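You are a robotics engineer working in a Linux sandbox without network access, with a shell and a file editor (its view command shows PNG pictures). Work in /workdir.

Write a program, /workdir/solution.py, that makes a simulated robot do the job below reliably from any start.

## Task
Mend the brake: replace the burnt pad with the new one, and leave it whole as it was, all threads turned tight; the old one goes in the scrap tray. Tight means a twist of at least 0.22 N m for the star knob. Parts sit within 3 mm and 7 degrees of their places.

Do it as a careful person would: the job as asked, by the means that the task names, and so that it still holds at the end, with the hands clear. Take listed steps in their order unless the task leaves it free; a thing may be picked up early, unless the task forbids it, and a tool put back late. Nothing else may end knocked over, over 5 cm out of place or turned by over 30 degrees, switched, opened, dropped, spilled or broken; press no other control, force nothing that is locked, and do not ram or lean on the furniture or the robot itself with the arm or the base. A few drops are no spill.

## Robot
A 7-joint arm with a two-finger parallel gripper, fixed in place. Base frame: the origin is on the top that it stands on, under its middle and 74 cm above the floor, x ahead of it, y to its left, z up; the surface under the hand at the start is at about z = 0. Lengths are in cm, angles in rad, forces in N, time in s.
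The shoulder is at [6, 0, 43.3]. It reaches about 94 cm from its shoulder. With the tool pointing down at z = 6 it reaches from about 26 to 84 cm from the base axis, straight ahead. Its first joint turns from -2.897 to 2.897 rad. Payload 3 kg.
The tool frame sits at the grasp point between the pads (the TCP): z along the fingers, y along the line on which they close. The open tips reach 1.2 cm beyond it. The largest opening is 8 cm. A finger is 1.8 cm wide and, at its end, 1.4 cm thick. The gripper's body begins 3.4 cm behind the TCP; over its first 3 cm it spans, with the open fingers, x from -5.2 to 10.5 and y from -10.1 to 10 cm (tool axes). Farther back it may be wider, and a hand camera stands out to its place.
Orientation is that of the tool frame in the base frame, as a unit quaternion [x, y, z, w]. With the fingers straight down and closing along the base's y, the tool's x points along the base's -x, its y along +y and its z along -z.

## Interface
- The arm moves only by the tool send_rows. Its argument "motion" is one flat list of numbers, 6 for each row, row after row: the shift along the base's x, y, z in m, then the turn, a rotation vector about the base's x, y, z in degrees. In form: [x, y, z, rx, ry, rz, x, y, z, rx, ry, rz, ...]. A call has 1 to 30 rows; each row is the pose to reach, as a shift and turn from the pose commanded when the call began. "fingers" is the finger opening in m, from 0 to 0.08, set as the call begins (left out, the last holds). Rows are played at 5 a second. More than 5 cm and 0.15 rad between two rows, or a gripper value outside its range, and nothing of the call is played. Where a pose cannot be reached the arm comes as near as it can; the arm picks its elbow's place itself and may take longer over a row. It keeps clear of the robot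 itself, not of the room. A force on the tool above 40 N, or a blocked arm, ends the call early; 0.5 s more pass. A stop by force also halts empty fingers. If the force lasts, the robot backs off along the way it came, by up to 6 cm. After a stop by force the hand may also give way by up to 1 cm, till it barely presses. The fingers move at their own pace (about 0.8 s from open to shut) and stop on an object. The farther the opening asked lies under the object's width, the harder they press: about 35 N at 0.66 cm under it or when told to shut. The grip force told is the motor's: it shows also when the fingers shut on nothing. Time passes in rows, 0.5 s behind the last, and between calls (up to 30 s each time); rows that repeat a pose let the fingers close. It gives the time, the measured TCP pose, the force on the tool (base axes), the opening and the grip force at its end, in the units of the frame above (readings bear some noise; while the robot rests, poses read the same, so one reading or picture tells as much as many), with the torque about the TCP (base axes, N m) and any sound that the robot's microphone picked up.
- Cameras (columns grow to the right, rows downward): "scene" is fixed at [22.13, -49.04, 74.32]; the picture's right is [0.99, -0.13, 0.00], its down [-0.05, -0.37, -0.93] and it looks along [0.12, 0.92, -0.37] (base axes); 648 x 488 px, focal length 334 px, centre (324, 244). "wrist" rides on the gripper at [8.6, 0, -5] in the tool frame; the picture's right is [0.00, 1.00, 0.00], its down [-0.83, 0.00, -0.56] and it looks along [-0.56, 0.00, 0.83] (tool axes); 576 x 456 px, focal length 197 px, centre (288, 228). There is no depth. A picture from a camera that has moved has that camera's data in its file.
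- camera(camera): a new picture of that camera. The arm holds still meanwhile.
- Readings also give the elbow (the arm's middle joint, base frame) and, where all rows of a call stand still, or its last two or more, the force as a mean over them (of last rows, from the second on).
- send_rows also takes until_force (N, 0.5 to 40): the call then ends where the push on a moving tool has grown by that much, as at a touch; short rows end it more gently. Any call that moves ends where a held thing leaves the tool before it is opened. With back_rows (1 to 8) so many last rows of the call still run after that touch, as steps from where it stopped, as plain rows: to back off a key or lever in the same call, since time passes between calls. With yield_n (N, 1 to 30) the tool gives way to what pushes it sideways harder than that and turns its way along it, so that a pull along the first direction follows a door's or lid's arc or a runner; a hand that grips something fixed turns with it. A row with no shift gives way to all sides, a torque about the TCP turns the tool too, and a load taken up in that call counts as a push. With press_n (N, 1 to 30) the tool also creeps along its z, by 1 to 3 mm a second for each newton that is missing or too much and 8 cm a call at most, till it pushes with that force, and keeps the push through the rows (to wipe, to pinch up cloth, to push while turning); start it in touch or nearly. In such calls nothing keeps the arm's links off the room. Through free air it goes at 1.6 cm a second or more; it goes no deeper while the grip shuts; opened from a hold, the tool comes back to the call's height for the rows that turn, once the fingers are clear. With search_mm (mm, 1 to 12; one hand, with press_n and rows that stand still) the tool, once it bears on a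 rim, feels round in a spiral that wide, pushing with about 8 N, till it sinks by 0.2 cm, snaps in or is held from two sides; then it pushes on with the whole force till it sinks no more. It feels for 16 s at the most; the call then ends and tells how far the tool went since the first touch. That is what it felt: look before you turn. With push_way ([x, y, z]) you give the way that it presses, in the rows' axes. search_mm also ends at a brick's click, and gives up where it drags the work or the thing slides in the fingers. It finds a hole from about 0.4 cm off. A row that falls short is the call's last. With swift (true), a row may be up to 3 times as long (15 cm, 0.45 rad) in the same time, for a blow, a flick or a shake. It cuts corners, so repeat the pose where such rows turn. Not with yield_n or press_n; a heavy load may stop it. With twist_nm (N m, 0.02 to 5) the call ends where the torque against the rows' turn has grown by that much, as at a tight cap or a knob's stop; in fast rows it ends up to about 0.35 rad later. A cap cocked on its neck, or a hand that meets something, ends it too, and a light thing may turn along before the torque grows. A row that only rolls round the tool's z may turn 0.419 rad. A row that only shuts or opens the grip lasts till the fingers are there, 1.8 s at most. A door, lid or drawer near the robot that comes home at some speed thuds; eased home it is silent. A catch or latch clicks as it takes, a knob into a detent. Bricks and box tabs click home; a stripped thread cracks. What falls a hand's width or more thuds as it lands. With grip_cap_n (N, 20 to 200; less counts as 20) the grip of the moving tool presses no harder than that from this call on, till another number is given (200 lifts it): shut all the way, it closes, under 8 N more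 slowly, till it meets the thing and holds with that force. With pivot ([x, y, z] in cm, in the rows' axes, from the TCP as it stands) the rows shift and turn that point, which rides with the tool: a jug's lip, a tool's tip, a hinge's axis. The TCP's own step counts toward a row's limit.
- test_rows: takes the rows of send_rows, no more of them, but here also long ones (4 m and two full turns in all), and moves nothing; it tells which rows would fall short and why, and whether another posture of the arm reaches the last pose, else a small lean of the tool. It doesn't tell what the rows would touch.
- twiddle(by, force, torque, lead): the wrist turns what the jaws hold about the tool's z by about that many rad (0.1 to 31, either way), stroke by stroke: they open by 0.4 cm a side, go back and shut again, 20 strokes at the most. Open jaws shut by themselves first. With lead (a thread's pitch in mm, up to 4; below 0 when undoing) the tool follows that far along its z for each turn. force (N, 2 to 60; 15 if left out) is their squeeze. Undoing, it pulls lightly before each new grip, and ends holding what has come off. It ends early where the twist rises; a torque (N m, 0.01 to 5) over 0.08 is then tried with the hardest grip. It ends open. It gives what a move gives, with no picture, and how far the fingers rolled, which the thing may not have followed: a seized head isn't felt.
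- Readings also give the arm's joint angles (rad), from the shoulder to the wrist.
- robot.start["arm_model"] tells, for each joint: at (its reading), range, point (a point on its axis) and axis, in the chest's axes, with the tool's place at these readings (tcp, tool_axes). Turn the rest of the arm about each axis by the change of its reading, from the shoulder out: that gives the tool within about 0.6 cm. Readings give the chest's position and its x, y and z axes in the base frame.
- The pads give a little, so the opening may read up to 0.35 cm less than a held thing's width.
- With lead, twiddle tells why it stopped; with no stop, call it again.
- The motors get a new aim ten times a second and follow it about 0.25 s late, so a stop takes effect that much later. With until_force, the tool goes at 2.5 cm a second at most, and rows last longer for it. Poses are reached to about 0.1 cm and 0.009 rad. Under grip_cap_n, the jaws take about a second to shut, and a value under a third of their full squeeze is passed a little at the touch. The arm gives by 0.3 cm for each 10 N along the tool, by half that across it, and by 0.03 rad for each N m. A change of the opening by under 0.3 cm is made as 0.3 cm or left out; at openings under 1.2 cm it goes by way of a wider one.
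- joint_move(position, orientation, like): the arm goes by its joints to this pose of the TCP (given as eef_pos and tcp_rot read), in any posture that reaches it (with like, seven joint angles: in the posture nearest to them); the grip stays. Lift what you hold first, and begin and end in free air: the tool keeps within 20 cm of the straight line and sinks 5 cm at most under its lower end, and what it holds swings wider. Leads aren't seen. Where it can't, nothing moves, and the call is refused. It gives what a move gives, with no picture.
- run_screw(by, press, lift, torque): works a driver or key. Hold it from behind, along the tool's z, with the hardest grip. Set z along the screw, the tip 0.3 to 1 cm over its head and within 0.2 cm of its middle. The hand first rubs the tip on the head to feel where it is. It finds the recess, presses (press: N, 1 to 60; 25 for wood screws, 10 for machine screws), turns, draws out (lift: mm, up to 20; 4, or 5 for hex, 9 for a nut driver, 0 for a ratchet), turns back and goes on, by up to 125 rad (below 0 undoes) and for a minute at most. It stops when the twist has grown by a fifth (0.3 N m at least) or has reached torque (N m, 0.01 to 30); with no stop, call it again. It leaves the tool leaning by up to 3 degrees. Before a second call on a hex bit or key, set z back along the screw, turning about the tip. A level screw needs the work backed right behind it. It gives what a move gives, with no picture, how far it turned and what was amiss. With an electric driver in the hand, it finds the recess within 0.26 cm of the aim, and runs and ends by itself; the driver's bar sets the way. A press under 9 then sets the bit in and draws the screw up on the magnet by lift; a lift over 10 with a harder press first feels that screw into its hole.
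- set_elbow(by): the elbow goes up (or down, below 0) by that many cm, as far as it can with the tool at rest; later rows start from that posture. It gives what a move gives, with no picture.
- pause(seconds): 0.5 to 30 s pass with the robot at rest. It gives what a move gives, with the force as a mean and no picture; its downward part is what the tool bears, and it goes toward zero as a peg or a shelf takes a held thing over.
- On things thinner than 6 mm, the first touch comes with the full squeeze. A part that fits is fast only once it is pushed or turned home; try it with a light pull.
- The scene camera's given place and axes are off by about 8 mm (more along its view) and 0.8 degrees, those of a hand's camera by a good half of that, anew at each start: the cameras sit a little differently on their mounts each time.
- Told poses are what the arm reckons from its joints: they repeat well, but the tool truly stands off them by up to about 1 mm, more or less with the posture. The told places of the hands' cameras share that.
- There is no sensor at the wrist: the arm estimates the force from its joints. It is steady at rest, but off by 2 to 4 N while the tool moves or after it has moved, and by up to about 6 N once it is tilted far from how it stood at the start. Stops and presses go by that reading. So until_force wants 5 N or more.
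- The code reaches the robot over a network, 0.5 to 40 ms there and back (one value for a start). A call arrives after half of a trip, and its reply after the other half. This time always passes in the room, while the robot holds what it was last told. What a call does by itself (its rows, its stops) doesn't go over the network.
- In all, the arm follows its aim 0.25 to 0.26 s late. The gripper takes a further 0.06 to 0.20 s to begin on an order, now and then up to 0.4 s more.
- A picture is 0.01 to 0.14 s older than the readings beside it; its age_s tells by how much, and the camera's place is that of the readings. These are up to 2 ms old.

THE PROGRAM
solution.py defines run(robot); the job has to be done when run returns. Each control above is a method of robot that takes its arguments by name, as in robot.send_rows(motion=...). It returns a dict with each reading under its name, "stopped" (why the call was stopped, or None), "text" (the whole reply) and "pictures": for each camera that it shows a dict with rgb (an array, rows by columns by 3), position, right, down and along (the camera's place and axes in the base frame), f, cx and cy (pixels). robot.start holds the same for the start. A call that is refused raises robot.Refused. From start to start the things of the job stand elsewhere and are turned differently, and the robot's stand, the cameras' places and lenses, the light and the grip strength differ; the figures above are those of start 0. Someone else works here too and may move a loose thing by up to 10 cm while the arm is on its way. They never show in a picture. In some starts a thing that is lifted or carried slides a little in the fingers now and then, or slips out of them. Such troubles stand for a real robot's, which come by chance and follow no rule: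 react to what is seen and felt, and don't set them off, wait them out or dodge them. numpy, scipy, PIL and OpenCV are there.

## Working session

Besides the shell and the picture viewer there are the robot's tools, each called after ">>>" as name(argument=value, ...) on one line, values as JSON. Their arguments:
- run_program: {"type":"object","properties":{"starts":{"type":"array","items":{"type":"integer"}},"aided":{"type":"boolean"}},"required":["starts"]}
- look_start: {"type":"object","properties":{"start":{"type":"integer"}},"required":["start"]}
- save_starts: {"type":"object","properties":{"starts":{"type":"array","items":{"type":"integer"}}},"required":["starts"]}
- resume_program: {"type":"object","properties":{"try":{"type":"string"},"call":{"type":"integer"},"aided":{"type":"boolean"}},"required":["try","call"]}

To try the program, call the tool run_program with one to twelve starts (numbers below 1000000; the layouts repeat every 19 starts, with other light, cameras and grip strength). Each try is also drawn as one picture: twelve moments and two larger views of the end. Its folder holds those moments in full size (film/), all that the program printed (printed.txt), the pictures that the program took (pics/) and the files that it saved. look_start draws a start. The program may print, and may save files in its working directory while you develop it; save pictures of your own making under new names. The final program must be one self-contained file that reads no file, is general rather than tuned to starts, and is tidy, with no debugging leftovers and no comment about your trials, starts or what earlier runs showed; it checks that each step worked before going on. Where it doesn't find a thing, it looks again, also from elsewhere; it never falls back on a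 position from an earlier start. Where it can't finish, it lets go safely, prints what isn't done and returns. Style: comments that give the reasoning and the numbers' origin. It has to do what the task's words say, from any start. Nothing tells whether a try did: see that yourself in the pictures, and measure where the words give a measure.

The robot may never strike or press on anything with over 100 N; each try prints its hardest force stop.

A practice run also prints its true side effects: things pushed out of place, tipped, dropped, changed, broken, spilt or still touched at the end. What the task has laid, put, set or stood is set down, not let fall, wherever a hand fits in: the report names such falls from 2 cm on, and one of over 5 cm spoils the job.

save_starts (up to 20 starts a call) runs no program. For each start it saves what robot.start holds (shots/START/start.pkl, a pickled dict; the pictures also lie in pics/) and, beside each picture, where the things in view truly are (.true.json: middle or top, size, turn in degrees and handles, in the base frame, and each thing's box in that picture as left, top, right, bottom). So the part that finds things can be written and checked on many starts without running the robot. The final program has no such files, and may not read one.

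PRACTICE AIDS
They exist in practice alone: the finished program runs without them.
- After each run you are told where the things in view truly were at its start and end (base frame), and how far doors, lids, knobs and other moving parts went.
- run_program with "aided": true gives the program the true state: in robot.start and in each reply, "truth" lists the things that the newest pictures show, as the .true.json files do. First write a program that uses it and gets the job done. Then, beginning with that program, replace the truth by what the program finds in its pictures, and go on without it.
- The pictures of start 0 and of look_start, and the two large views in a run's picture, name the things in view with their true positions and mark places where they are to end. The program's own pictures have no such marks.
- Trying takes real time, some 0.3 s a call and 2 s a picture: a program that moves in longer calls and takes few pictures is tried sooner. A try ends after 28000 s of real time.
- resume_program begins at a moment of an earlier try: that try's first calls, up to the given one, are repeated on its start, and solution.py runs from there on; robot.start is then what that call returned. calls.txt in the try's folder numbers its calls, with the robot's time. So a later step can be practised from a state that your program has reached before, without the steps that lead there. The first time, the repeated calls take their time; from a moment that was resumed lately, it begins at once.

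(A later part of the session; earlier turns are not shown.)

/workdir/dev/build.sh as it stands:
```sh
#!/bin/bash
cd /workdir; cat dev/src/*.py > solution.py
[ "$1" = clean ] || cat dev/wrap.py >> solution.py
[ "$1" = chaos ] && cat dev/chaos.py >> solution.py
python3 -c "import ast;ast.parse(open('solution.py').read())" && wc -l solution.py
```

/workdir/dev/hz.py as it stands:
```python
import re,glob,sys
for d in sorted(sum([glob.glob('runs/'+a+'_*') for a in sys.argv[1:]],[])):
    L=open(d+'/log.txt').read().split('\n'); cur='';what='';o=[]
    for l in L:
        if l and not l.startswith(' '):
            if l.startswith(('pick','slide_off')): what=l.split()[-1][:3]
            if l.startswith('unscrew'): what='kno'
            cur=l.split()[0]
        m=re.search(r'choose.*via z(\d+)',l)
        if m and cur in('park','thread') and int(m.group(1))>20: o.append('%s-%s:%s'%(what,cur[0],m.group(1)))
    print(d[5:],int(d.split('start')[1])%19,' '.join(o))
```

```bash
cd /workdir; sed -n 1,450p dev/src/5_job.py
```

```text
# ---------------------------------------------------------------------------------------------
# The job
# ---------------------------------------------------------------------------------------------

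# The spindle stands 9.7 cm over the pad, and the hand's body begins 3.4 cm behind the grasp point.
# At this pitch the spindle passes in front of the body while the hand's back still clears the bench.
SLANT = 48 * DEG
PITCH_RANGE = np.array([-25, 52]) * DEG     # beyond these, camera or body would touch the bench
LEVEL_CAMERA = 34 * DEG     # at this pitch the camera looks straight down
BUILD_ORDER = [NEW_PAD, HUB, RING, SPRING, KNOB]
THREAD_PITCH = 1.5          # mm
THREAD_START = 12.3         # the knob's underside once it has dropped over the spindle's tip
TIGHT = 0.38                # N m: well over the 0.22 asked for, and under the 0.55 where jaws slip
TRAY_OPENING = 6.3          # just enough to free the pad between the tray's walls
STANDS = 8 * DEG            # a part tilted by less than this stands upright


def finger_drop(pitch):
    """How far the fingers' lowest corner lies under the grasp point."""
    return 0.9 * abs(np.sin(pitch)) + 1.2 * np.cos(pitch)


def grip_stance(shape, pose, yaw, pitch):
    """The stance that takes the part across its axis, with the fingers' lowest corner on it."""
    ahead = (0.9 * np.cos(pitch) - 1.2 * abs(np.sin(pitch))) * np.clip(pitch / SLANT, -1, 1)
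    if tilt_of(pose) < 25 * DEG:    # standing, or leaning on the plate's edge
        point = pose[:3, 3] + (shape.grip + finger_drop(pitch)) * UP
    else:                           # toppled: by its widest slab
        _, low, high = max(shape.slabs, key=lambda slab: slab[0].max())
        point = apply(pose, (low + high) / 2 * UP)
        point[2] = max(point[2], apply(pose, shape.points)[:, 2].min() + 0.15 + finger_drop(pitch))
    return np.r_[point - ahead * heading(yaw), yaw, pitch]


def grip_yaws(shape, pose, liked):
    """The yaws at which the jaws meet the part squarely."""
    if np.sin(tilt_of(pose)) > np.sin(STANDS):
        return np.arctan2(pose[1, 2], pose[0, 2]) + np.array([0, np.pi])
    if shape is KNOB:
        return yaw_of(pose) + np.arange(6) * KNOB.period
    return liked + np.arange(24) * 15 * DEG


def beside_spindle(stance):
    """Drawn back from over the spindle, till the hand no longer hides the brake from its camera."""
    return stance + np.r_[11 * heading(stance[3]), 0, 0]


@dataclass
class Hold:
    """A part in the jaws, and its pose in the tool frame."""
    shape: Shape
    pose: np.ndarray

    @property
    def level_pitch(self):
        """The hand's pitch at which the part stands upright."""
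        return np.arctan2(self.pose[0, 2], -self.pose[2, 2])

    def stance(self, xy, z, yaw, pitch):
        """The stance that has the middle of the part's underside over xy, its lowest point at z."""
        part = hand_poses([0, 0, 0, yaw, pitch]) @ self.pose
        return np.r_[xy[:2] - part[:2, 3], z - apply(part, self.shape.points)[:, 2].min(), yaw, pitch]

    def lowest(self, hand):
        return apply(hand @ self.pose, self.shape.points)[:, 2].min()


class Job:
    def __init__(self, robot):
        self.arm, self.bench = Arm(robot), Bench()
        self.hold = None        # what is in the jaws
        self.lost = {}          # shape -> where it was last, for parts that have to be searched for
        self.work_yaw = None    # the hand's yaw at the spindle
        self.sound = 0          # how many parts of the stack, from below, are known to be right
        self.scrapped = False
        self.chosen, self.failed = [], []   # the stances of this step, and of steps that went wrong

    # ----- choosing and reaching stances -----

    def risk(self, stances, opening, skip=None, hold=None, anyway=0.0):
        """The cost of each stance for the hand, and for the part in it."""
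        poses = hand_poses(stances)
        points = np.vstack([HAND_BODY, finger_points(opening)]
                           + ([apply(hold.pose, hold.shape.points[::3])] if hold else []))
        points = np.float32(points @ poses[:, :3, :3].swapaxes(1, 2) + poses[:, None, :3, 3])
        lowest = points[:, :len(HAND_BODY), 2].min(1)
        return self.bench.risk(points, skip, anyway=anyway) + shortfall(lowest, 0.7) + BARRED * (lowest < 0.3)

    def strain(self, stances):
        """The cost of each stance for the arm: joints near their stops, the wrist near things."""
        margin, balls = self.arm.postures(stances)
        seam = abs(twist(stances) - MID_TWIST) > 170 * DEG     # a small step across it is a full turn
        return (4 * shortfall(margin, 0.6) + BARRED * ((margin < 0.03) | seam)
                + self.bench.risk(balls, thickness=WRIST_RADIUS))

    def rank(self, options, dislike, opening, skip=None, hold=None):
        """The cost of each option, which is a short list of stances to be taken in turn."""
        options = np.array(options)
        cost = dislike + sum(self.risk(s, opening, skip, hold) for s in options.swapaxes(0, 1))
        best = np.argsort(cost)[:300]
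        total = np.full(len(cost), BARRED)
        total[best] = cost[best] + np.max([self.strain(s) for s in options[best].swapaxes(0, 1)], 0)
        return total

    def choose(self, options, dislike, opening, skip=None, hold=None):
        """The cheapest option that the arm confirms it can follow; what has failed before costs extra."""
        ends = np.array(options)[:, -1]
        for stance in self.failed:
            apart = ends - stance
            alike = (np.linalg.norm(apart[:, :3], axis=1) < 3) & (abs(wrap(apart[:, 3:])) < [0.3, 0.1]).all(1)
            dislike = dislike + 0.7 * alike
        cost = self.rank(options, dislike, opening, skip, hold)
        self.arm.lift_elbow()
        for k in np.argsort(cost)[:15]:
            legs = [between(a, b) for a, b in zip(options[k], options[k][1:])]
            if cost[k] < BARRED and self.route(options[k][0], legs) is not None:
                self.chosen.append(ends[k])
                return k
        raise Trouble("there is no clear stance within reach")

    def best_way(self, goal, ramps):
        """The way to the goal that is clear, low and short.

        A carried part is best kept low and over free bench: should it slip, it can be taken again.
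        It gets 1.5 cm more room beneath it, in case it has slid down in the jaws.
        """
        start, hold = self.arm.stance, self.hold
        least, best = max(start[2], goal[2]), (np.inf,)
        # Where an end lies near the leaflet, climbing over it gains nothing; 2 stands for 1.5 cm of room.
        ends = np.array([at_height(end, max(end[2], 18)) for end in (start, goal)])
        anyway = min(self.risk(ends, self.arm.opening).max(), 2.0)
        for bulge in (0, -6, 6, -12):
            across = np.vstack([start, between(start, goal, 2.0, False, bulge)])
            if bulge and not 28 < gap(across[len(across) // 2], SHOULDER) < 66:
                continue
            detour = 0.03 * abs(bulge)
            if hold:
                detour += 0.5 * np.minimum(self.bench.crowding(hold.shape, across), 4).mean()
            for z in np.arange(least, max(least, 36.0) + 0.1, 2.0):
                cost = detour + (0.1 if hold else 0.03) * z
                if cost < best[0]:
                    rows = (way(start, goal, z, bulge, ramps) if ramps else
                            np.array([at_height(row, z - (1.5 if hold else 0)) for row in across]))
                    cost += self.risk(rows, self.arm.opening, hold=hold, anyway=anyway).max()
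                if cost < best[0]:
                    cost += self.bench.risk(self.arm.postures(rows)[1], thickness=WRIST_RADIUS).max()
                    best = min(best, (cost, z, bulge))
        return None if ramps and best[0] >= BARRED else way(start, goal, *best[1:], ramps)

    def route(self, goal, onward=()):
        """Rows to the goal, or None. Close to its own body the arm cannot go straight up, but by a ramp."""
        for ramps in (False, True):
            path = self.best_way(goal, ramps)
            if path is not None and self.arm.can_follow(np.vstack([path, *onward])):
                return path
        return None

    def travel(self, goal):
        path = self.route(goal)
        if path is None:
            raise Trouble("there is no clear way")
        self.arm.follow(path)
        if goal[4] > SLANT - 5 * DEG:   # the forearm is low then, and its room was reckoned with the elbow up
            self.arm.lift_elbow()

    def look_from(self, point, yaw, pitch):
        """A picture with the camera at about this point, and the hand's yaw as near as may be."""
        turns = np.arange(-165, 181, 15) * DEG
        camera = [(hand_poses([0, 0, 0, yaw + t, pitch]) @ self.arm.mount)[:3, 3] for t in turns]
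        options = [[np.r_[point - offset, yaw + t, pitch]] for t, offset in zip(turns, camera)]
        self.travel(options[self.choose(options, abs(turns), self.arm.opening, hold=self.hold)][0])
        return self.arm.look()

    def overviews(self, points, height):
        """Pictures from above those of the points that the camera can be brought over."""
        for point in points:
            angle, radius = bearing(np.asarray(point)), np.clip(gap(point, SHOULDER), 34, 64)
            eye = np.r_[SHOULDER, height] + radius * heading(angle)
            try:
                yield self.look_from(eye, angle + 75 * DEG, LEVEL_CAMERA)
            except Trouble:
                continue

    # ----- finding things -----

    def find_brake(self):
        """Look outward from high up, first ahead of the hand, then to both sides."""
        self.arm.try_rows(at_height(self.arm.stance, max(self.arm.stance[2], 36)))
        first = np.clip(bearing(self.arm.stance), -80 * DEG, 80 * DEG)  # farther back is the mast
        if not self.arm.face(first):
            self.arm.unhook()
        for angle in np.clip(first + np.array([0, 50, -50, 100, -100, 150, -150]) * DEG, -2.4, 2.4):
            if self.arm.face(angle):
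                quality, pose = self.arm.look().scan(PLATE)
                if quality > 0.15:      # the brake scores 0.25 and more, its drawings under 0.1
                    return pose
        raise Trouble("the brake was not found")

    def survey(self):
        """Calibrate the camera, place the brake, the tray and the new pad, and map the bench."""
        rough = self.find_brake()[:3, 3]
        views = []
        # Views that differ in yaw, pitch and height tell the camera's six errors apart. All keep
        # the hand above the leaflet, whose place is not known yet.
        for spin, pitch, height in ((-90, 30, 49), (0, 0, 37), (90, 30, 49), (165, 0, 37), (60, 45, 42)):
            yaw = bearing(rough) + spin * DEG
            eye = rough + height * UP - (0 if pitch else 8) * heading(yaw)
            views.append(self.look_from(eye, yaw, pitch * DEG))
        self.arm.mount_error, agreeing = calibrate(views)
        quality, plate = max((view.scan(PLATE) for view in views), key=lambda find: find[0])
        if agreeing < 40 or quality < 0.25:
            raise Trouble("the views of the brake do not agree")
        self.bench.plate = fit(views, PLATE, plate, RESTING)[0]
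        self.bench.tray = self.look_for(TRAY, views)
        self.bench.loose[NEW_PAD] = self.look_for(NEW_PAD, views)
        self.bench.map(views)

    def around(self, point, distance):
        return [point + distance * heading(bearing(point) + k * 90 * DEG) for k in (1, 3, 2, 0)]

    def look_for(self, shape, views):
        """The pose of the tray or the new pad. Views from round the brake are added till it shows."""
        brake = self.bench.plate[:3, 3]
        more = self.overviews(self.around(brake, 25), 48)
        while True:
            if shape is TRAY:   # it scores 0.25 when half hidden; nothing else passes 0.1
                finds = [find for find in (view.scan(TRAY) for view in views) if find[0] > 0.2]
            else:
                self.bench.map(views)
                finds = [find for find in self.sightings(shape, views, brake) if tilt_of(find[1]) < STANDS]
            if finds:
                return max(finds, key=lambda find: find[0])[1]
            view = next(more, None)
            if view is None:
                raise Trouble(f"the {shape.name} was not found")
            views.append(view)

    def sightings(self, shape, views, near):
        """Where the views show the part on the bench, apart from other things; the likeliest first."""
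        others = [(other, pose) for other, pose in self.bench.loose.items() if other is not shape]
        others += [(part, self.bench.seat(part)) for part in [SPINDLE] + self.bench.stack]
        finds = []
        for view in views:
            taken = np.any([view.silhouette(*other) for other in others], 0)
            finds += [(quality - 0.004 * gap(pose[:3, 3], near), pose)
                      for quality, pose in view.find(shape, self.bench.floor)
                      if quality > 0.2 and self.bench.room_at(pose[:3, 3]) > -shape.radius - 1
                      and sample(taken, view.project(apply(pose, [shape.middle])))[0] < 0.5]
        return sorted(finds, key=lambda find: -find[0])

    def inspect(self, shape, point):
        """Settle a part's pose from two close views: one alone cannot tell how it lies."""
        for height in (20, 27):
            try:
                views = [self.look_from(np.r_[point[:2], height], self.arm.stance[3], LEVEL_CAMERA)]
                break
            except Trouble:
                views = []
        views = views or list(self.overviews([point], 32))
        if not views:
            return False
        middle = self.arm.stance
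        options = [[middle + np.r_[7 * heading(middle[3] + side * 90 * DEG), 0, 0]] for side in (1, -1, 0)]
        self.travel(options[self.choose(options, np.array([0, 0, 1.0]), self.arm.opening)][0])
        views.append(self.arm.look())
        best, most = None, 0.55
        for _, guess in self.sightings(shape, views, point):
            if gap(guess[:3, 3], point) < 6:
                # A pose that rests flat is believed unless a leaning one fits clearly better.
                for freedom, doubt in ((RESTING, 0.0), (LEANING, 0.1)):
                    pose, support = fit(views, shape, guess, freedom)
                    if support - doubt > most and apply(pose, shape.points)[:, 2].min() > -0.2:
                        best, most = pose, support - doubt
        if best is not None:
            self.bench.loose[shape] = best
        return best is not None

    def search(self, shape):
        """Find a part that fell or was moved: on the bench near its last place, then farther off."""
        last = self.lost[shape]
        self.arm.set_jaws(8)
        farther = [point for distance in (14, 28) for point in self.around(last, distance)
                   if self.bench.inland_at(point) > 10]
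        tried = []
        for view in self.overviews([last] + farther, 40):
            for _, pose in self.sightings(shape, [view], last):
                if all(gap(pose[:3, 3], other) > 4 for other in tried):
                    tried.append(pose[:3, 3])
                    if self.inspect(shape, pose[:3, 3]):
                        del self.lost[shape]
                        return
        raise Trouble(f"the {shape.name} was not found")

    def retrieve(self, shape):
        """Get a lost part back. One that fell over the spindle has most likely slid down it."""
        stack, level = self.bench.stack, [part.seat for part in BUILD_ORDER].index(shape.seat)
        if gap(self.lost[shape], self.bench.plate[:3, 3]) < 2.5 and level == len(stack):
            stack.append(shape)
            try:
                self.take_off(shape)
                return
            except Trouble:
                if shape not in self.lost:      # it was there, and the trouble came later
                    raise
                stack.remove(shape)
                self.recover()
        self.search(shape)

    def watch(self, view, but=None):
        """Follow parts that someone has moved, so that the hand keeps clear of them."""
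        for shape, pose in list(self.bench.loose.items()):
            if shape is not but and view.covers(shape, pose) and view.fill(shape, pose) < 0.4:
                for _, new in self.sightings(shape, [view], pose[:3, 3])[:1]:
                    if gap(new[:3, 3], pose[:3, 3]) < 12:
                        self.bench.loose[shape] = new

    def refit_plate(self, view):
        """Place the brake as seen from the present posture, which cancels the arm's own errors."""
        pose, support = fit([view], PLATE, self.bench.plate, RESTING * 0.2, reaches=(5, 3, 2))
        if support < 0.4 or gap(pose[:3, 3], self.bench.plate[:3, 3]) > 0.6:
            raise Trouble("the brake's plate does not show clearly")
        self.bench.plate = pose

    def refit_hold(self, view):
        """Measure how the part sits in the jaws now. True if it showed clearly.

        It may have slid down farther than a fit reaches, so lower guesses are tried too. Seen from
        above they differ little, and are believed only if they match clearly better.
        """
        shape, hand, finds = self.hold.shape, self.arm.pose, []
        for slid in np.arange(0, shape.height - shape.grip, 0.6):
            guess = upright((0, 0), -slid, 0) @ hand @ self.hold.pose
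            pose, support = fit([view], shape, guess, IN_HAND, self.arm.stance[3], (16, 8, 4, 2))
            finds.append((support * view.fill(shape, pose) * (0.8 if slid else 1), support, pose))
        _, support, pose = max(finds, key=lambda find: find[0])
        if support > 0.5:
            self.hold.pose = np.linalg.inv(hand) @ pose
        return support > 0.5

    # ----- taking and setting down -----

    def close_on(self, shape, pose):
        self.arm.set_jaws(0)
        if self.arm.empty or (tilt_of(pose) < STANDS and abs(self.arm.opening - shape.width) > 0.6):
            self.arm.set_jaws(2 * shape.radius + 2)
            raise Trouble(f"the jaws missed the {shape.name}")
        self.hold = Hold(shape, np.linalg.inv(self.arm.pose) @ pose)
        self.hold.pose[1, 3] -= apply(self.hold.pose, shape.middle)[1]      # the jaws centre it
        self.lost.pop(shape, None)

    def let_go(self, by=1.5):
        """Open the jaws, lift the hand off the part, and return where the part was left."""
        shape, pose, self.hold = self.hold.shape, self.arm.pose @ self.hold.pose, None
        if shape not in self.bench.stack:
            self.bench.loose[shape] = upright(pose[:2, 3], self.bench.floor(pose[:3, 3]), yaw_of(pose))
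        self.arm.set_jaws(self.arm.opening + by)
        self.arm.go(raised(self.arm.stance, 5), 1.5)
        return pose

    def lower(self, stance, beyond=0.5, slow=0.5, force=Arm.TOUCH):
        """Lower the hand to the stance, or that far `beyond` it, till it lands; returns how early it did.

        Only the last stretch, where the landing is due, is `slow`. Before it, `force` is put up with.
        """
        if self.arm.stance[2] < stance[2] + slow + 0.1 or self.arm.feel(raised(stance, slow), 0.4, force):
            end = raised(stance, -beyond)
            if self.arm.feel(end, 0.12) and self.arm.stance[2] > end[2] + 0.15:
                self.arm.feel(end, 0.12)    # over such short rows the arm sometimes stays behind
        return self.arm.stance[2] - stance[2]

    def grip_options(self, shape, pitches):
        """Ways to take a loose part, as (hover, grip), and how much each is disliked."""
        pose = self.bench.loose[shape]
        grips = np.array([grip_stance(shape, pose, yaw, pitch)
                          for pitch in pitches for yaw in grip_yaws(shape, pose, self.work_yaw)])
        change = grips[:, 3] - self.work_yaw
        dislike = 0.3 * np.sqrt(abs(wrap(change)))
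        if shape is NEW_PAD:    # its square hole should meet the drive with the hand near the work yaw
            dislike += abs(wrap(change - yaw_of(pose) + yaw_of(self.bench.plate), shape.period))
        return np.stack([raised(grips, 5), grips], 1), dislike

    def pick(self, shape, options, dislike):
        """Take a loose part, looking at it from just above and again before the jaws close."""
        if self.arm.tangled:
            self.arm.untangle()
        if self.arm.stance[2] > 35:     # twisting on the way down from there can roll the upper arm over
            self.look_from(self.bench.loose[shape][:3, 3] + 22 * UP, self.arm.stance[3], 0)
        opening = min(2 * shape.radius + 2, 8)
        try:
            hover, grip = options[self.choose(options, dislike, opening, shape)]
        except Trouble:
            self.lose(shape)    # it may not lie as believed
            raise
        self.arm.set_jaws(opening)
        self.travel(hover)
        if self.arm.tangled:
            raise Trouble("the arm has rolled over")
        view = self.arm.look()
        self.watch(view, shape)
        pose = self.confirm(shape, view, 1.0)
        yaw = min(grip_yaws(shape, pose, grip[3]), key=lambda yaw: abs(wrap(yaw - grip[3])))
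        grip = grip_stance(shape, pose, yaw, grip[4])
        if self.risk(grip[None], opening, shape)[0] >= BARRED or abs(twist(grip) - twist(hover)) > 15 * DEG:
            raise Trouble(f"the {shape.name} needs another grip")
        self.arm.go(raised(grip, min(shape.height + 1, 4)))
        if self.lower(grip, beyond=0) > 0.3:
            self.lose(shape)
            raise Trouble(f"the hand met something on its way to the {shape.name}")
        if grip[4] > -5 * DEG:      # with the hand leaning back, the camera only grazes the part
            self.confirm(shape, self.arm.look(), 0.4, 0.2)     # in the hand's shadow, fewer edges show
        try:
            self.close_on(shape, pose)
        except Trouble:
            self.lose(shape)
            raise
        del self.bench.loose[shape]
        self.arm.go(raised(self.arm.stance, 5), 1.5)

    def confirm(self, shape, view, leeway, least=0.45):
        """Refit a loose part where it is believed to be; if it is not there, it counts as lost."""
        believed = self.bench.loose[shape]
        pose, support = fit([view], shape, believed, RESTING)
        if shape.period:
            pose, support = fit([view], shape, view.spin(shape, pose), RESTING, reaches=(5, 3, 2))
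        if view.fill(shape, pose) > 0.8:    # its colour fills the outline: fewer edges will do
            least = min(least, 0.25)
        if support < least or gap(pose[:3, 3], believed[:3, 3]) > leeway:
            self.lose(shape)
            raise Trouble(f"the {shape.name} is not where it was")
        self.bench.loose[shape] = pose
        return pose

    def lose(self, shape):
        self.lost[shape] = self.bench.loose.pop(shape)[:3, 3]

    def parking(self):
        """A stance that stands the held part on bare bench near the brake, as upright as may be."""
        hold, brake = self.hold, self.bench.plate[:3, 3]
        spots = np.array([brake + radius * heading(angle) for radius in np.arange(14, 36, 3)
                          for angle in np.arange(0, 2 * np.pi, 3 / radius)])
        reach = np.hypot(*(spots[:, :2] - SHOULDER).T)
        cost = (2 * self.bench.crowding(hold.shape, spots) + ((reach - 50) / 16) ** 2
                + 0.025 * sum(np.hypot(*(spots - end)[:, :2].T) for end in (brake, self.arm.pose[:3, 3])))
        level = hold.level_pitch
        toppled = not PITCH_RANGE[0] < level < PITCH_RANGE[1]
        pitches = np.array([-35, -28, -20, 45, 52, 58]) * DEG if toppled else [level]
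        pitches = sorted(pitches, key=lambda pitch: abs(wrap(pitch - level)))[:3]
        options, dislike = [], []
```

```bash
cd /workdir; sed -n 451,900p dev/src/5_job.py
```

```text
        for k in np.argsort(cost)[:20 if toppled else 60]:
            for change in np.arange(-150, 181, 30) * DEG:
                for pitch in pitches:
                    stance = hold.stance(spots[k], 0, self.arm.stance[3] + change, pitch)
                    options.append([raised(stance, 5), stance])
                    dislike.append(cost[k] + 0.6 * np.sqrt(abs(change)) + 8 * abs(wrap(pitch - level)))
        return options[self.choose(options, np.array(dislike), self.arm.opening + 1.5, hold=hold)][1]

    def park(self):
        """Stand the held part on the bench."""
        shape = self.hold.shape
        for _ in range(3):
            stance = self.parking()
            self.travel(raised(stance, 6))
            view = self.arm.look()
            self.watch(view)
            if self.risk(stance[None], self.arm.opening + 1.5, hold=self.hold)[0] < BARRED:
                break
        doubt = 0.5 if self.refit_hold(view) else 1.5
        # What lands first is the part, or the fingertips if they stick out beneath it.
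        lowest = min(self.hold.lowest(hand_poses(stance)), stance[2] - finger_drop(stance[4]))
        stance = raised(stance, -lowest)
        if self.lower(stance, slow=doubt) > doubt:
            self.bench.block(stance)
            raise Trouble(f"the {shape.name} landed on something")
        if tilt_of(self.let_go()) > 2 * STANDS:
            self.lose(shape)    # it settles by itself, and has to be looked at anew
        else:
            self.confirm(shape, self.arm.look(), 1.0)

    def fetch(self, shape, pitch):
        """Take a loose part, upright, at this pitch. True if that was done.

        A part that has toppled, or lies where that grip has no room, is instead moved to a better
        place, turned toward upright as far as the hand can turn it.
        """
        pose = self.bench.loose[shape]
        if tilt_of(pose) < STANDS:
            options, dislike = self.grip_options(shape, [pitch])
            cramped = self.rank(options, dislike, min(2 * shape.radius + 2, 8), shape).min()
            if cramped < 6:
                self.pick(shape, options, dislike)
                return True
            options, dislike = self.grip_options(shape, np.array([0, -20, 25, 48]) * DEG)
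        else:
            options, dislike = self.grip_options(shape, np.array([-28, -20, -10, 0, 15, 30, 40, 50]) * DEG)
            for k, (_, grip) in enumerate(options):
                level = Hold(shape, np.linalg.inv(hand_poses(grip)) @ pose).level_pitch
                if not PITCH_RANGE[0] < level < PITCH_RANGE[1]:
                    dislike[k] += 8 * abs(wrap(level - PITCH_RANGE)).min()
        self.pick(shape, options, dislike)
        self.park()
        return False

    # ----- work at the spindle -----

    def choose_work_yaw(self):
        """One yaw for all slanted grips: parts that are carried without turning keep their own."""
        yaws = bearing(self.bench.plate[:3, 3]) + np.arange(-120, 200, 10) * DEG
        grips = [grip_stance(OLD_PAD, self.bench.seat(OLD_PAD), yaw, SLANT) for yaw in yaws]
        options = [[beside_spindle(at_height(grip, 18)), at_height(grip, 18), grip] for grip in grips]
        cost = self.rank(options, 0.2 * abs(twist(np.array(grips)) - 60 * DEG), 8, OLD_PAD)
        self.work_yaw = yaws[np.argmin(cost)]

    def knob_on_spindle(self, views):
        """The knob's pose, screwed on or not, from a view down the spindle and one from the side."""
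        finds = []
        for z in (KNOB.seat, THREAD_START):
            pose = upright(self.bench.plate[:2, 3], z, 0)
            for _ in range(2):
                pose, support = fit(views, KNOB, views[0].spin(KNOB, pose), ON_SPINDLE)
            finds.append((support, pose))
        support, pose = max(finds, key=lambda find: find[0])
        if support < 0.5:
            raise Trouble("the knob does not show on the spindle")
        return upright(self.bench.plate[:2, 3], pose[2, 3], yaw_of(pose))

    def gives_to_pull(self):
        """Grip and pull lightly. True if the thing came along; otherwise the hand goes back."""
        self.arm.set_jaws(0)
        stance = self.arm.stance
        if self.arm.feel(raised(stance, 1.0), 0.12, force=10):
            return True
        self.arm.go(stance, 0.3)
        return False

    def unscrew(self):
        """Turn the knob off its thread and lift it."""
        seat, yaw = self.bench.seat(KNOB), bearing(self.bench.plate[:3, 3]) + MID_TWIST
        self.arm.set_jaws(KNOB.width + 2)
        views = [self.look_from(seat[:3, 3] + 13 * UP, yaw, 0)]
        self.refit_plate(views[0])
        views.append(self.look_from(seat[:3, 3] + 11 * UP - 8.6 * heading(yaw), yaw, 0))
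        pose = self.knob_on_spindle(views)
        yaw = min(grip_yaws(KNOB, pose, yaw), key=lambda other: abs(wrap(other - yaw)))
        grip = grip_stance(KNOB, pose, yaw, 0)
        self.arm.go(raised(grip, 3))
        if not self.arm.feel(grip, 0.4):
            raise Trouble("the hand met the knob")
        # At the thread's end the knob stops turning, and a light pull takes it off.
        left = (THREAD_START - pose[2, 3]) * 10 / THREAD_PITCH * 2 * np.pi
        for _ in range(8):      # six turns free it, and a call makes about two
            if left < 10 and self.gives_to_pull():
                break
            left -= abs(self.arm.twiddle(by=-20, force=25, lead=-THREAD_PITCH))
            if "come off" in self.arm.stopped:
                break
            if self.arm.stopped:
                left = 0
        else:
            raise Trouble("the knob does not come off")
        self.bench.stack.remove(KNOB)
        self.lost.pop(KNOB, None)
        self.hold = Hold(KNOB, np.linalg.inv(self.arm.pose)
                         @ upright(self.arm.stance, self.arm.stance[2] - 1.2 - KNOB.grip, self.arm.stance[3]))
        self.arm.set_jaws(0)
        self.arm.go(raised(self.arm.stance, 2.5), 0.6)
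        self.arm.unwind()
        pose = self.arm.look().spin(KNOB, self.arm.pose @ self.hold.pose)
        self.hold.pose = np.linalg.inv(self.arm.pose) @ pose

    def slide_off(self, shape):
        """Lift the top part up and off the spindle."""
        opening = min(shape.width + 2.2, 8)
        yaws = self.work_yaw + np.arange(24) * 15 * DEG
        grips = np.array([grip_stance(shape, self.bench.seat(shape), yaw, SLANT) for yaw in yaws])
        options = [[at_height(grip, 16), grip] for grip in grips]
        hover, grip = options[self.choose(options, np.sqrt(abs(wrap(yaws - self.work_yaw))), opening, shape)]
        self.arm.set_jaws(8)
        self.travel(hover)
        view = self.arm.look()
        self.refit_plate(view)
        self.watch(view)
        self.arm.set_jaws(opening)
        grip = grip_stance(shape, self.bench.seat(shape), grip[3], SLANT)
        self.arm.go(at_height(grip, 15))
        if self.lower(grip, beyond=0) > 0.3:
            raise Trouble(f"the hand met something on its way to the {shape.name}")
        self.close_on(shape, self.bench.seat(shape))
        self.bench.stack.remove(shape)
        self.lift_clear()

    def lift_clear(self):
        """Raise the held part straight up till it is clear of the spindle's tip; if it sticks, leave it."""
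        start, shape = self.arm.stance, self.hold.shape
        rise = SPINDLE_TOP + 1.2 - self.hold.lowest(self.arm.pose)
        stages = ((min(rise, 0.8), 0.12), (rise, 0.4))
        if rise > 0 and not all(self.arm.feel(raised(start, by), step, force=20) for by, step in stages):
            self.bench.stack.append(shape)
            self.let_go()
            raise Trouble(f"the {shape.name} sticks on the spindle")

    def take_off(self, shape):
        if shape is KNOB:
            self.unscrew()
        else:
            self.slide_off(shape)
        self.park()

    def over_spindle(self, z, yaw):
        """The stance that has the held part upright on the spindle's axis, its underside at z."""
        level = self.hold.level_pitch
        usual = 0 if self.hold.shape is KNOB else SLANT
        if abs(level - usual) > 7 * DEG:
            raise Trouble(f"the {self.hold.shape.name} has tilted in the jaws")
        # A tilt of up to 2.5 degrees is within the measurement's error, and within the parts' play.
        pitch = level if abs(level - usual) > 2.5 * DEG else usual
        return self.hold.stance(self.bench.plate[:3, 3], z, yaw, pitch)

    def squared(self, yaw):
        """The hand's yaw next to this one at which a held pad's square hole lines up with the drive."""
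        if self.hold.shape is not NEW_PAD:
            return yaw
        pad = hand_poses([0, 0, 0, yaw, SLANT]) @ self.hold.pose
        return yaw + wrap(yaw_of(self.bench.plate) - yaw_of(pad), NEW_PAD.period)

    def thread(self):
        """Bring the held part down the spindle: the knob to its thread, the others to their seats."""
        shape = self.hold.shape
        seat = THREAD_START if shape is KNOB else shape.seat
        liked = bearing(self.bench.plate[:3, 3]) + MID_TWIST if shape is KNOB else self.work_yaw
        # The pad fits four ways; the knob must leave the last joint room for its first turn.
        turns = {NEW_PAD: range(0, 360, 90), KNOB: range(-60, 121, 15)}.get(shape, range(0, 360, 15))
        yaws = np.array([self.squared(liked + degrees * DEG) for degrees in turns])
        # Held off to the side, the part shows against bare bench, and the whole plate shows beyond it.
        options = [[beside_spindle(self.over_spindle(SPINDLE_TOP + 1.5, yaw)),
                    self.over_spindle(SPINDLE_TOP + 1.5, yaw), self.over_spindle(seat, yaw)] for yaw in yaws]
        self.bench.stack.append(shape)
        try:
            cost = 0.5 * np.sqrt(abs(wrap(yaws - liked))) + self.bench.brink(shape, np.array(options)[:, 0])
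            aside = options[self.choose(options, cost, shape.width + 1.5, shape)][0]
        finally:
            self.bench.stack.remove(shape)
        # The square hole has 5 degrees of play either way, and is measured to about 3.
        for wiggle in np.array([0, 3, -3, 0]) * DEG:
            self.travel(aside)
            view = self.arm.look()
            self.refit_plate(view)
            if not self.refit_hold(view):
                raise Trouble(f"the {shape.name} does not show clearly in the hand")
            self.arm.go(self.over_spindle(SPINDLE_TOP + 1.2, self.squared(aside[3])), 2.0)
            if self.slide_down(seat, self.squared(aside[3]) + wiggle):
                if shape is not KNOB or self.start_thread():
                    return
            self.lift_clear()
        self.sound = max(0, self.sound - 1)     # the part beneath may be what is in its way
        raise Trouble(f"the {shape.name} does not go down the spindle")

    def slide_down(self, seat, yaw):
        """Lower the held part over the spindle's tip, feeling round where it catches. True if it got down."""
        goal = self.over_spindle(seat, yaw)
        tip = raised(goal, SPINDLE_TOP - seat)
        # What could hold it up is 0.4 cm (the tip, for the knob) or 0.6 cm (the drive) above its seat.
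        tolerance = 0.17 if self.hold.shape is KNOB else 0.3
        # Each of these slow stages takes out the tracking error that the one before has left.
        heights = (0.7, 0.3) if self.hold.shape is KNOB else (0.7, 0.3, -0.7)
        entered = all(self.arm.feel(raised(tip, height), 0.12) for height in heights)
        for _ in range(4):
            # On the spindle a part may rub a little.
            if entered and self.lower(goal, slow=1.3, force=15) < tolerance:
                return True
            caught = self.arm.stance[2]
            self.arm.feel_round()
            if gap(self.arm.stance, tip) > 0.7:     # more than aim and play allow: it is beside the spindle
                break
            if self.arm.stance[2] < goal[2] + tolerance:
                return True
            if self.arm.stance[2] > caught - 0.15:
                break
            goal[:2], entered = self.arm.stance[:2], True
        return False

    def start_thread(self):
        """Press the knob on and give it a quarter turn. True if the thread then holds it.

        Only then may the jaws open: a knob that merely sits on the spindle's tip would topple.
        The thread takes within about 30 degrees.
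        """
        self.arm.roll(-100 * DEG, press_n=8, push_way=[0, 0, -1])
        return not self.gives_to_pull()

    def check_seat(self, shape, pose):
        """Look at the part just put on. From the side, as from above the spring merges with the ring."""
        self.arm.go(at_height(self.arm.stance, 16))
        self.travel(beside_spindle(self.arm.stance))
        view, seat = self.arm.look(), upright(self.bench.plate[:2, 3], shape.seat, yaw_of(pose))
        _, support = fit([view], shape, seat, ON_SPINDLE, reaches=(5, 3, 2))
        if support * view.fill(shape, seat) < 0.1:      # a seated part scores over 0.2, none under 0.05
            self.bench.stack.remove(shape)
            self.lost[shape] = seat[:3, 3]
            raise Trouble(f"the {shape.name} does not show on its seat")

    def put_on(self, shape):
        if not self.fetch(shape, 0 if shape is KNOB else SLANT):
            return
        self.thread()
        self.bench.stack.append(shape)
        if shape is KNOB:
            self.hold = None
            self.tighten()
        else:
            self.check_seat(shape, self.let_go())
        self.sound += 1

    def draw_tight(self):
        """Turn the knob on in steps of 2 degrees till its twist is measured. True if it was.

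        The twist grows by about 0.025 N m a degree. Single readings scatter by 0.15 N m while the
        jaws grip, so several are averaged, against the reading after the same step with open jaws.
        """
        self.arm.nudge(2)
        idle = self.arm.nudge(-2)
        self.arm.set_jaws(0)
        twists = []
        for _ in range(15):
            twists.append(self.arm.nudge(-2) - idle)
            if len(twists) >= 4 and np.mean(twists[-4:]) > TIGHT:
                return True
        return np.mean(twists[-8:]) > 0.3       # weak jaws slip a little short of the aim

    def tighten(self):
        """Screw the knob down till it resists, then draw it tight."""
        for _ in range(6):      # six turns bring it down, and a call makes two and a half
            self.arm.twiddle(by=20, force=20, lead=THREAD_PITCH, torque=TIGHT)
            if self.arm.empty:
                self.bench.stack.remove(KNOB)
                self.lost[KNOB] = self.bench.plate[:3, 3]
                raise Trouble("the jaws lost the knob")
            if self.arm.stopped and self.draw_tight():
                break
        else:
            raise Trouble("the knob does not come tight")
        self.arm.set_jaws(KNOB.width + 2)
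        self.arm.go(raised(self.arm.stance, 4), 1.5)
        self.arm.unwind()
        # On a whole stack with every part seated, the knob ends at the height where it began.
        side = self.arm.look()
        above = self.look_from(self.bench.seat(KNOB)[:3, 3] + 13 * UP, self.arm.stance[3], 0)
        if abs(self.knob_on_spindle([above, side])[2, 3] - KNOB.seat) > 0.3:
            raise Trouble("the knob is not down on the spring")

    # ----- the scrap tray -----

    def tray_options(self, hold, short):
        """Ways to bring a held pad this far short of the tray's floor, as (hover, let go)."""
        tray = self.bench.tray
        spots = apply(tray, [[x, y, 0] for x in np.linspace(-3, 3, 11) for y in np.linspace(-1.5, 1.5, 5)])
        stances = np.array([hold.stance((0, 0), TRAY_FLOOR + short, yaw_of(tray) + yaw, hold.level_pitch)
                            for yaw in np.arange(0, 360, 10) * DEG])
        stances = (stances[:, None] + np.pad(spots, ((0, 0), (0, 2)))).reshape(-1, 5)
        return np.stack([raised(stances, 9), stances], 1)

    def tray_plan(self, holds):
        """The best of these holds for the tray, and how far short of its floor the pad is let go.

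        That is zero wherever the hand fits in; it does not where the tray is under the robot's stand.
        """
        for short in (0.0, 0.8, 1.5):
            costs = [self.rank(self.tray_options(hold, short), 0.0, TRAY_OPENING, hold=hold).min()
                     for hold in holds]
            if min(costs) < 7:
                break
        return holds[int(np.argmin(costs))], short

    def scrap(self):
        """Lay the burnt pad in the tray, taking it from the bench at the pitch that suits the tray.

        At the spindle's slant the hand would land on the tray's rim before the pad is down.
        """
        if self.bench.in_tray(OLD_PAD):
            self.scrapped = True
            return
        grips = [grip_stance(OLD_PAD, np.eye(4), 0, pitch * DEG) for pitch in (-20, 20, 30, 40)]
        best, _ = self.tray_plan([Hold(OLD_PAD, np.linalg.inv(hand_poses(grip))) for grip in grips])
        if not self.fetch(OLD_PAD, best.level_pitch):
            return
        for _ in range(3):
            _, short = self.tray_plan([self.hold])
            options = self.tray_options(self.hold, short)
            hover, stance = options[self.choose(options, 0.0, TRAY_OPENING, hold=self.hold)]
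            self.travel(hover)
            view = self.arm.look()
            self.refit_hold(view)
            believed = self.bench.tray
            self.bench.tray, support = fit([view], TRAY, believed, RESTING)
            if support < 0.4:
                self.bench.tray = believed
                self.bench.tray = self.look_for(TRAY, list(self.overviews([believed[:3, 3]], 40)))
            elif gap(self.bench.tray[:3, 3], believed[:3, 3]) < 0.5:
                break
        else:
            raise Trouble("the scrap tray does not show clearly")
        spot = apply(self.bench.tray @ np.linalg.inv(believed), (hand_poses(stance) @ self.hold.pose)[:3, 3])
        stance = self.hold.stance(spot, TRAY_FLOOR + short, stance[3], stance[4])
        self.arm.go(raised(stance, 4))
        if self.lower(stance) > 0.4:
            raise Trouble("the burnt pad does not reach the tray's floor")
        self.let_go(TRAY_OPENING - self.arm.opening)
        self.confirm(OLD_PAD, self.arm.look(), 1.5, 0.25)
        self.scrapped = self.bench.in_tray(OLD_PAD)

    # ----- the whole job -----

    def step(self):
        """Do the next thing that is not done yet."""
        stack, self.chosen = self.bench.stack, []
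        if self.work_yaw is None:
            self.survey()
            self.choose_work_yaw()
        elif self.hold:
            self.park()
        elif self.lost:
            self.retrieve(next(iter(self.lost)))
        elif len(stack) > self.sound:
            self.take_off(stack[-1])
        elif not self.scrapped:
            self.scrap()
        else:
            self.put_on(BUILD_ORDER[len(stack)])

    def recover(self, again=False):
        """After a trouble: note what has left the jaws, and get the hand up into free air.

        If troubles come `again` and again, the arm's posture may be to blame, and it is reset.
        """
        self.arm.read(self.arm.robot.pause(seconds=1.5))
        tangled = self.arm.tangled
        if self.hold and self.arm.empty:
            self.lost[self.hold.shape], self.hold = (self.arm.pose @ self.hold.pose)[:3, 3], None
        else:
            self.failed += self.chosen
        at_spindle = self.bench.plate is not None and gap(self.arm.stance, self.bench.plate[:3, 3]) < 3
        if not self.hold:
            self.arm.set_jaws(8 if self.arm.empty else self.arm.opening + 1)
        elif at_spindle:
            self.lift_clear()
        free = 16 if gap(self.arm.stance, SHOULDER) > 28 else 10    # less headroom close to the body
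        lifted = self.arm.try_rows(at_height(self.arm.stance, max(self.arm.stance[2], free)))
        if again or tangled or not lifted or self.arm.tangled:
            self.arm.untangle()
        elif at_spindle and abs(self.arm.stance[4]) < 0.1:          # at the knob, perhaps wound up
            self.arm.unwind()

    def withdraw(self):
        """Set down whatever is still in the jaws, and leave the hand well above the work."""
        if self.hold:
            stance = self.parking()
            self.travel(raised(stance, 6))
            self.lower(stance, slow=3.0)
            self.let_go()
        self.arm.go(at_height(self.arm.stance, max(self.arm.stance[2], 25)))

    def undone(self):
        if OLD_PAD in self.bench.stack:
            return ["the burnt pad is still on the brake"]
        return (["the burnt pad is not in the scrap tray"] * (not self.scrapped)
                + [f"the {part.name} is not fitted" for part in BUILD_ORDER[self.sound:]])


def run(robot):
    job = Job(robot)

    def attempt(action):
        try:
            action()
            return True
        except (Trouble, robot.Refused, ValueError) as trouble:     # ValueError: nothing to fit
            print("Setback:", trouble)
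            return False

    failures = Counter()    # at each stage of the job
    for _ in range(200):    # an untroubled job takes twelve steps
        stage = (len(job.bench.stack), job.sound, job.scrapped)
        if not job.undone() or failures[stage] == 12:
            break
        if not attempt(job.step):
            failures[stage] += 1
            attempt(lambda: job.recover(again=failures[stage] % 3 == 0))
    attempt(job.withdraw)
    print("Not done: " + "; ".join(job.undone()) if job.undone() else "The brake is mended.")
```

```bash
cd /workdir; cat dev/wrap.py dev/chaos.py dev/tr.sh dev/ch.sh
```

```text
# ---- development logging ----
import time as _time
_LOG=open('log.txt','w')
def _log(*a): print(*a,file=_LOG,flush=True)
np.set_printoptions(precision=2,suppress=True,linewidth=200)
_N=[0]; _TR={}
def _f(p,sh=None): return '%s y%.1f t%.1f'%(apply(p,sh.middle) if sh else p[:3,3],yaw_of(p)/DEG,tilt_of(p)/DEG)
def _st(s): return '%s tw%.0f yaw%.0f p%.0f'%(s[:3],twist(s)/DEG,wrap(s[3])/DEG,s[4]/DEG)
_NAMES={'star knob':'star knob','spring':'yellow spring','thrust ring':'brass thrust ring','hub':'brake hub','burnt pad':'burnt pad','new pad':'new pad','scrap tray':'scrap tray','brake':'-'}
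_KNOWN={'time','eef_pos','tcp_rot','contact_force','mean force','wrist_torque','gripper_width','gripper_force','joint angles','elbow','chest position','chest axes',"joints allow a turn about the tool's z of",'fingers rolled','the tool went since the first touch','stopped',''}
class _R:
    def __init__(s,r): s._r=r; s.start=r.start; s.Refused=r.Refused
    def __getattr__(s,n):
        def f(**k):
            _N[0]+=1
            r=getattr(s._r,n)(**k)
            for l in r['text'].split('\n'):
                if l.split(':')[0] not in _KNOWN and not l.startswith(('stops so far','taken','stopped','out of reach','strokes')) and n!='test_rows': _log('   #%d NOTE'%_N[0],l[:150])
            if n=='camera':
                _TR.clear()
                for t in r.get('truth',[]):
                    if 'centre' in t:_TR[t['name']]=t
                _log('   #%d pic'%_N[0])
            elif n=='test_rows':
                if 'would fall short' in r:_log('   #%d test'%_N[0],'('+r['would fall short'].split('(',1)[-1][:90])
            elif n!='send_rows' or r['stopped'] or 'press_n' in k or 'until_force' in k or 'fingers' in k:
                _log('   #%d %s t%.0f'%(_N[0],n,r['time']),r['eef_pos'],'F',r['contact_force'],'w',r['gripper_width'],r['gripper_force'],r.get('fingers rolled',''),(r['stopped'] or '')[:70], np.array(r['joint angles']) if ('fingers' in k and not k['fingers']) or n in('twiddle','set_elbow','joint_move') else '')
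            return r
        return f
def _trace(cls,name,show=None):
    g=getattr(cls,name)
    def f(self,*a,**k):
        if not show:_log(name,*[x.name for x in a if isinstance(x,Shape)])
        r=g(self,*a,**k)
        if show:
            try:_log('  ',name,show(self,r,*a))
            except Exception as e:_log('LOGERR',name,e)
        return r
    setattr(cls,name,f)
_trace(Arm,'untangle'); _trace(Arm,'unhook')
for _n in 'survey start_thread retrieve withdraw search inspect pick park unscrew slide_off thread tighten scrap recover'.split(): _trace(Job,_n)
def _tt(sh):
    t=_TR.get(_NAMES[sh.name]); return ' TRUE %s y%s t%s'%(t['centre'],t['yaw'],t['tilt']) if t else ''
_trace(Job,'refit_hold',lambda s,r,v:'%s %s in-tool %s lp %.1f'%(s.hold.shape.name,_f(s.arm.pose@s.hold.pose,s.hold.shape),s.hold.pose[:3,3],s.hold.level_pitch/DEG)+' s%.2f'%_S[0]+_tt(s.hold.shape))
_trace(Job,'refit_plate',lambda s,r,v:_f(s.bench.plate)+' s%.2f'%_S[0])
_trace(Job,'confirm',lambda s,r,sh,*a:sh.name+' '+_f(r,sh)+' s%.2f'%_S[0]+_tt(sh))
_trace(Job,'inspect',lambda s,r,sh,*a:(_f(s.bench.loose[sh],sh) if r else 'none')+_tt(sh))
_trace(Job,'check_seat',lambda s,r,sh,*a:sh.name+' s%.2f'%_S[0]+_tt(sh))
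_trace(Job,'lower',lambda s,r,*a:'%.2f'%r)
_trace(Job,'survey',lambda s,r:'%s plate %s tray %s %s'%(s.arm.mount_error*[1,1,1,57,57,57],_f(s.bench.plate),_f(s.bench.tray),[_f(p) for p in s.bench.loose.values()]))
_C=[None]; _S=[0]
_rank=Job.rank
def _rk(self,*a,**k): _C[0]=_rank(self,*a,**k); return _C[0]
Job.rank=_rk
_trace(Job,'choose',lambda s,r,o,*a,**k:'%s cost %.2f (best %.2f) via z%.0f'%(_st(np.array(o[r][-1])),_C[0][r],_C[0].min(),_Z[0]))
_fit=fit
def fit(*a,**k):
    r=_fit(*a,**k); _S[0]=r[1]
    import sys as _sys,pickle as _pk
    _FITS.append(dict(by=_sys._getframe(1).f_code.co_name,views=[(v.n,v.opening,v.error) for v in a[0]],shape=a[1].name,args=a[2:],kw=k,pose=r[0],support=r[1],truth=a[0][-1].truth.get(_NAMES[a[1].name])))
    _pk.dump(_FITS,open('fits.pkl','wb'))
    return r
_FITS=[]
_look=Arm.look
def _lk(self):
    v=_look(self); v.n=_N[0]; v.opening=self.opening; v.error=self.mount_error; v.truth=dict(_TR); return v
Arm.look=_lk
_route=Job.route
def _rt(self,*a):
    r=_route(self,*a); _Z[0]=r[:,2].max() if r is not None else -1; return r
_Z=[0]; Job.route=_rt
_trace(Arm,'nudge',lambda s,r,d:'%s %.2f w%.2f'%(d,r,s.opening))
_ti=Trouble.__init__
def _tinit(self,*a): _ti(self,*a); _log('TROUBLE',*a,'(last support %.2f)'%_S[0])
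Trouble.__init__=_tinit
_run=run; _print=print
def print(*a,**k):
    if k or not str(a[0]).startswith('Setback'): _print(*a,**k)
def run(robot):
    t=_time.process_time(); _run(_R(robot)); _log('END cpu %.0f'%(_time.process_time()-t))

# ---- development only: make trouble on purpose to exercise the recovery ----
import random as _random
_rng=_random.Random(); _DONE=set(); _LEFT=[3]
_P_TOPPLE={'thrust ring':.7,'burnt pad':.1,'spring':.3,'hub':.4}; _P_DROP=0.16
_park0=Job.park
def _park(self):
    sh=self.hold.shape
    if sh not in _DONE and _rng.random()<_P_TOPPLE.get(sh.name,0) and abs(self.hold.level_pitch-SLANT)<0.2:
        _DONE.add(sh); _park0(self); left=_LEFT[0]; _LEFT[0]=0
        try:
            self.pick(sh,*self.grip_options(sh,[-24*DEG])); spot=(self.arm.pose@self.hold.pose)[:3,3]
            S=[self.hold.stance(spot,z,self.arm.stance[3]+y,60*DEG) for y in np.arange(-60,61,20)*DEG for z in (0,.3,.6,1)]
            s=S[self.choose([[raised(s,5),s] for s in S],np.array([10*s[2]+_rng.random() for s in S]),6,hold=self.hold)]
            _log('CHAOS topple',sh.name); self.travel(raised(s,4)); self.lower(s,beyond=0,slow=1.0); self.let_go(); self.lose(sh)
        finally: _LEFT[0]=left
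        return
    _DONE.add(sh); _park0(self)
Job.park=_park
_travel0=Job.travel
def _travel(self,goal):
    if self.hold and _LEFT[0] and _rng.random()<_P_DROP:
        path=self.route(goal)
        if path is not None and len(path)>8:
            _LEFT[0]-=1; k=_rng.randrange(2,len(path)-3)
            self.arm.follow(path[:k]); _log('CHAOS drop',self.hold.shape.name,self.arm.pose[:3,3])
            rows=path[k:k+3]+np.outer([1,2,3],[0,0,0,0,_rng.uniform(-.03,.03)])
            self.arm.read(self.arm.robot.send_rows(motion=self.arm._rows(rows),fingers=min(0.08,self.arm.opening/100+0.012)))
            self.arm.set_jaws(0); raise Trouble('CHAOS: the held thing left the tool')
    _travel0(self,goal)
Job.travel=_travel
#!/bin/bash
cd /workdir
for d in runs/$1_*; do echo "== ${d#runs/} $(grep -c . $d/log.txt)"; awk '/^[a-z]/ && !/^recover/{cur=$0} /^TROUBLE/{print "  ["cur"] "$0} /^un(tangle|hook)/{print "  "$0}' $d/log.txt | sed 's/; the commanded pose is now the measured one//; s/TROUBLE //; s/stopped in row [0-9]*: //; s/the held thing left the tool.*/SLIP/' | cut -c1-150; done | awk '/^==/{printf "\n%s",$2;next}{printf "%s;",$0}'; echo; python3 dev/hz.py $1 | awk 'NF>2' | tr '\n' ';'; echo; date
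#!/bin/bash
cd /workdir
for d in runs/$1_*; do echo "== ${d#runs/*_}"; grep "^CHAOS\|^TROUBLE\|^untangle\|  inspect " $d/log.txt | grep -v "TROUBLE CHAOS" | sed 's/; the commanded pose is now the measured one//; s/TROUBLE //; s/stopped in row [0-9]*: //; s/the held thing left the tool.*/SLIP/; s/CHAOS //; s/ (last support \(.*\))/ \1/; s/^ *inspect none.*TRUE \(.*\)/NONE \1/; s/^ *inspect .* t\([0-9]*\)\..* TRUE .* t\([0-9]*\)/t\1\/\2/; s/\(drop [a-z ]*\)\[.* \([0-9]*\)\.[0-9 ]*\]/\1z\2/; s/there is no clear stance.*/nostance/; s/thrust //; s/star //' | uniq | cut -c1-90; done | awk '/^==/{printf "\n%s:",$2;next}{printf " %s;",$0}'; echo; date
```

```bash
cd /workdir; dev/build.sh chaos
```

```text
1914 solution.py
```

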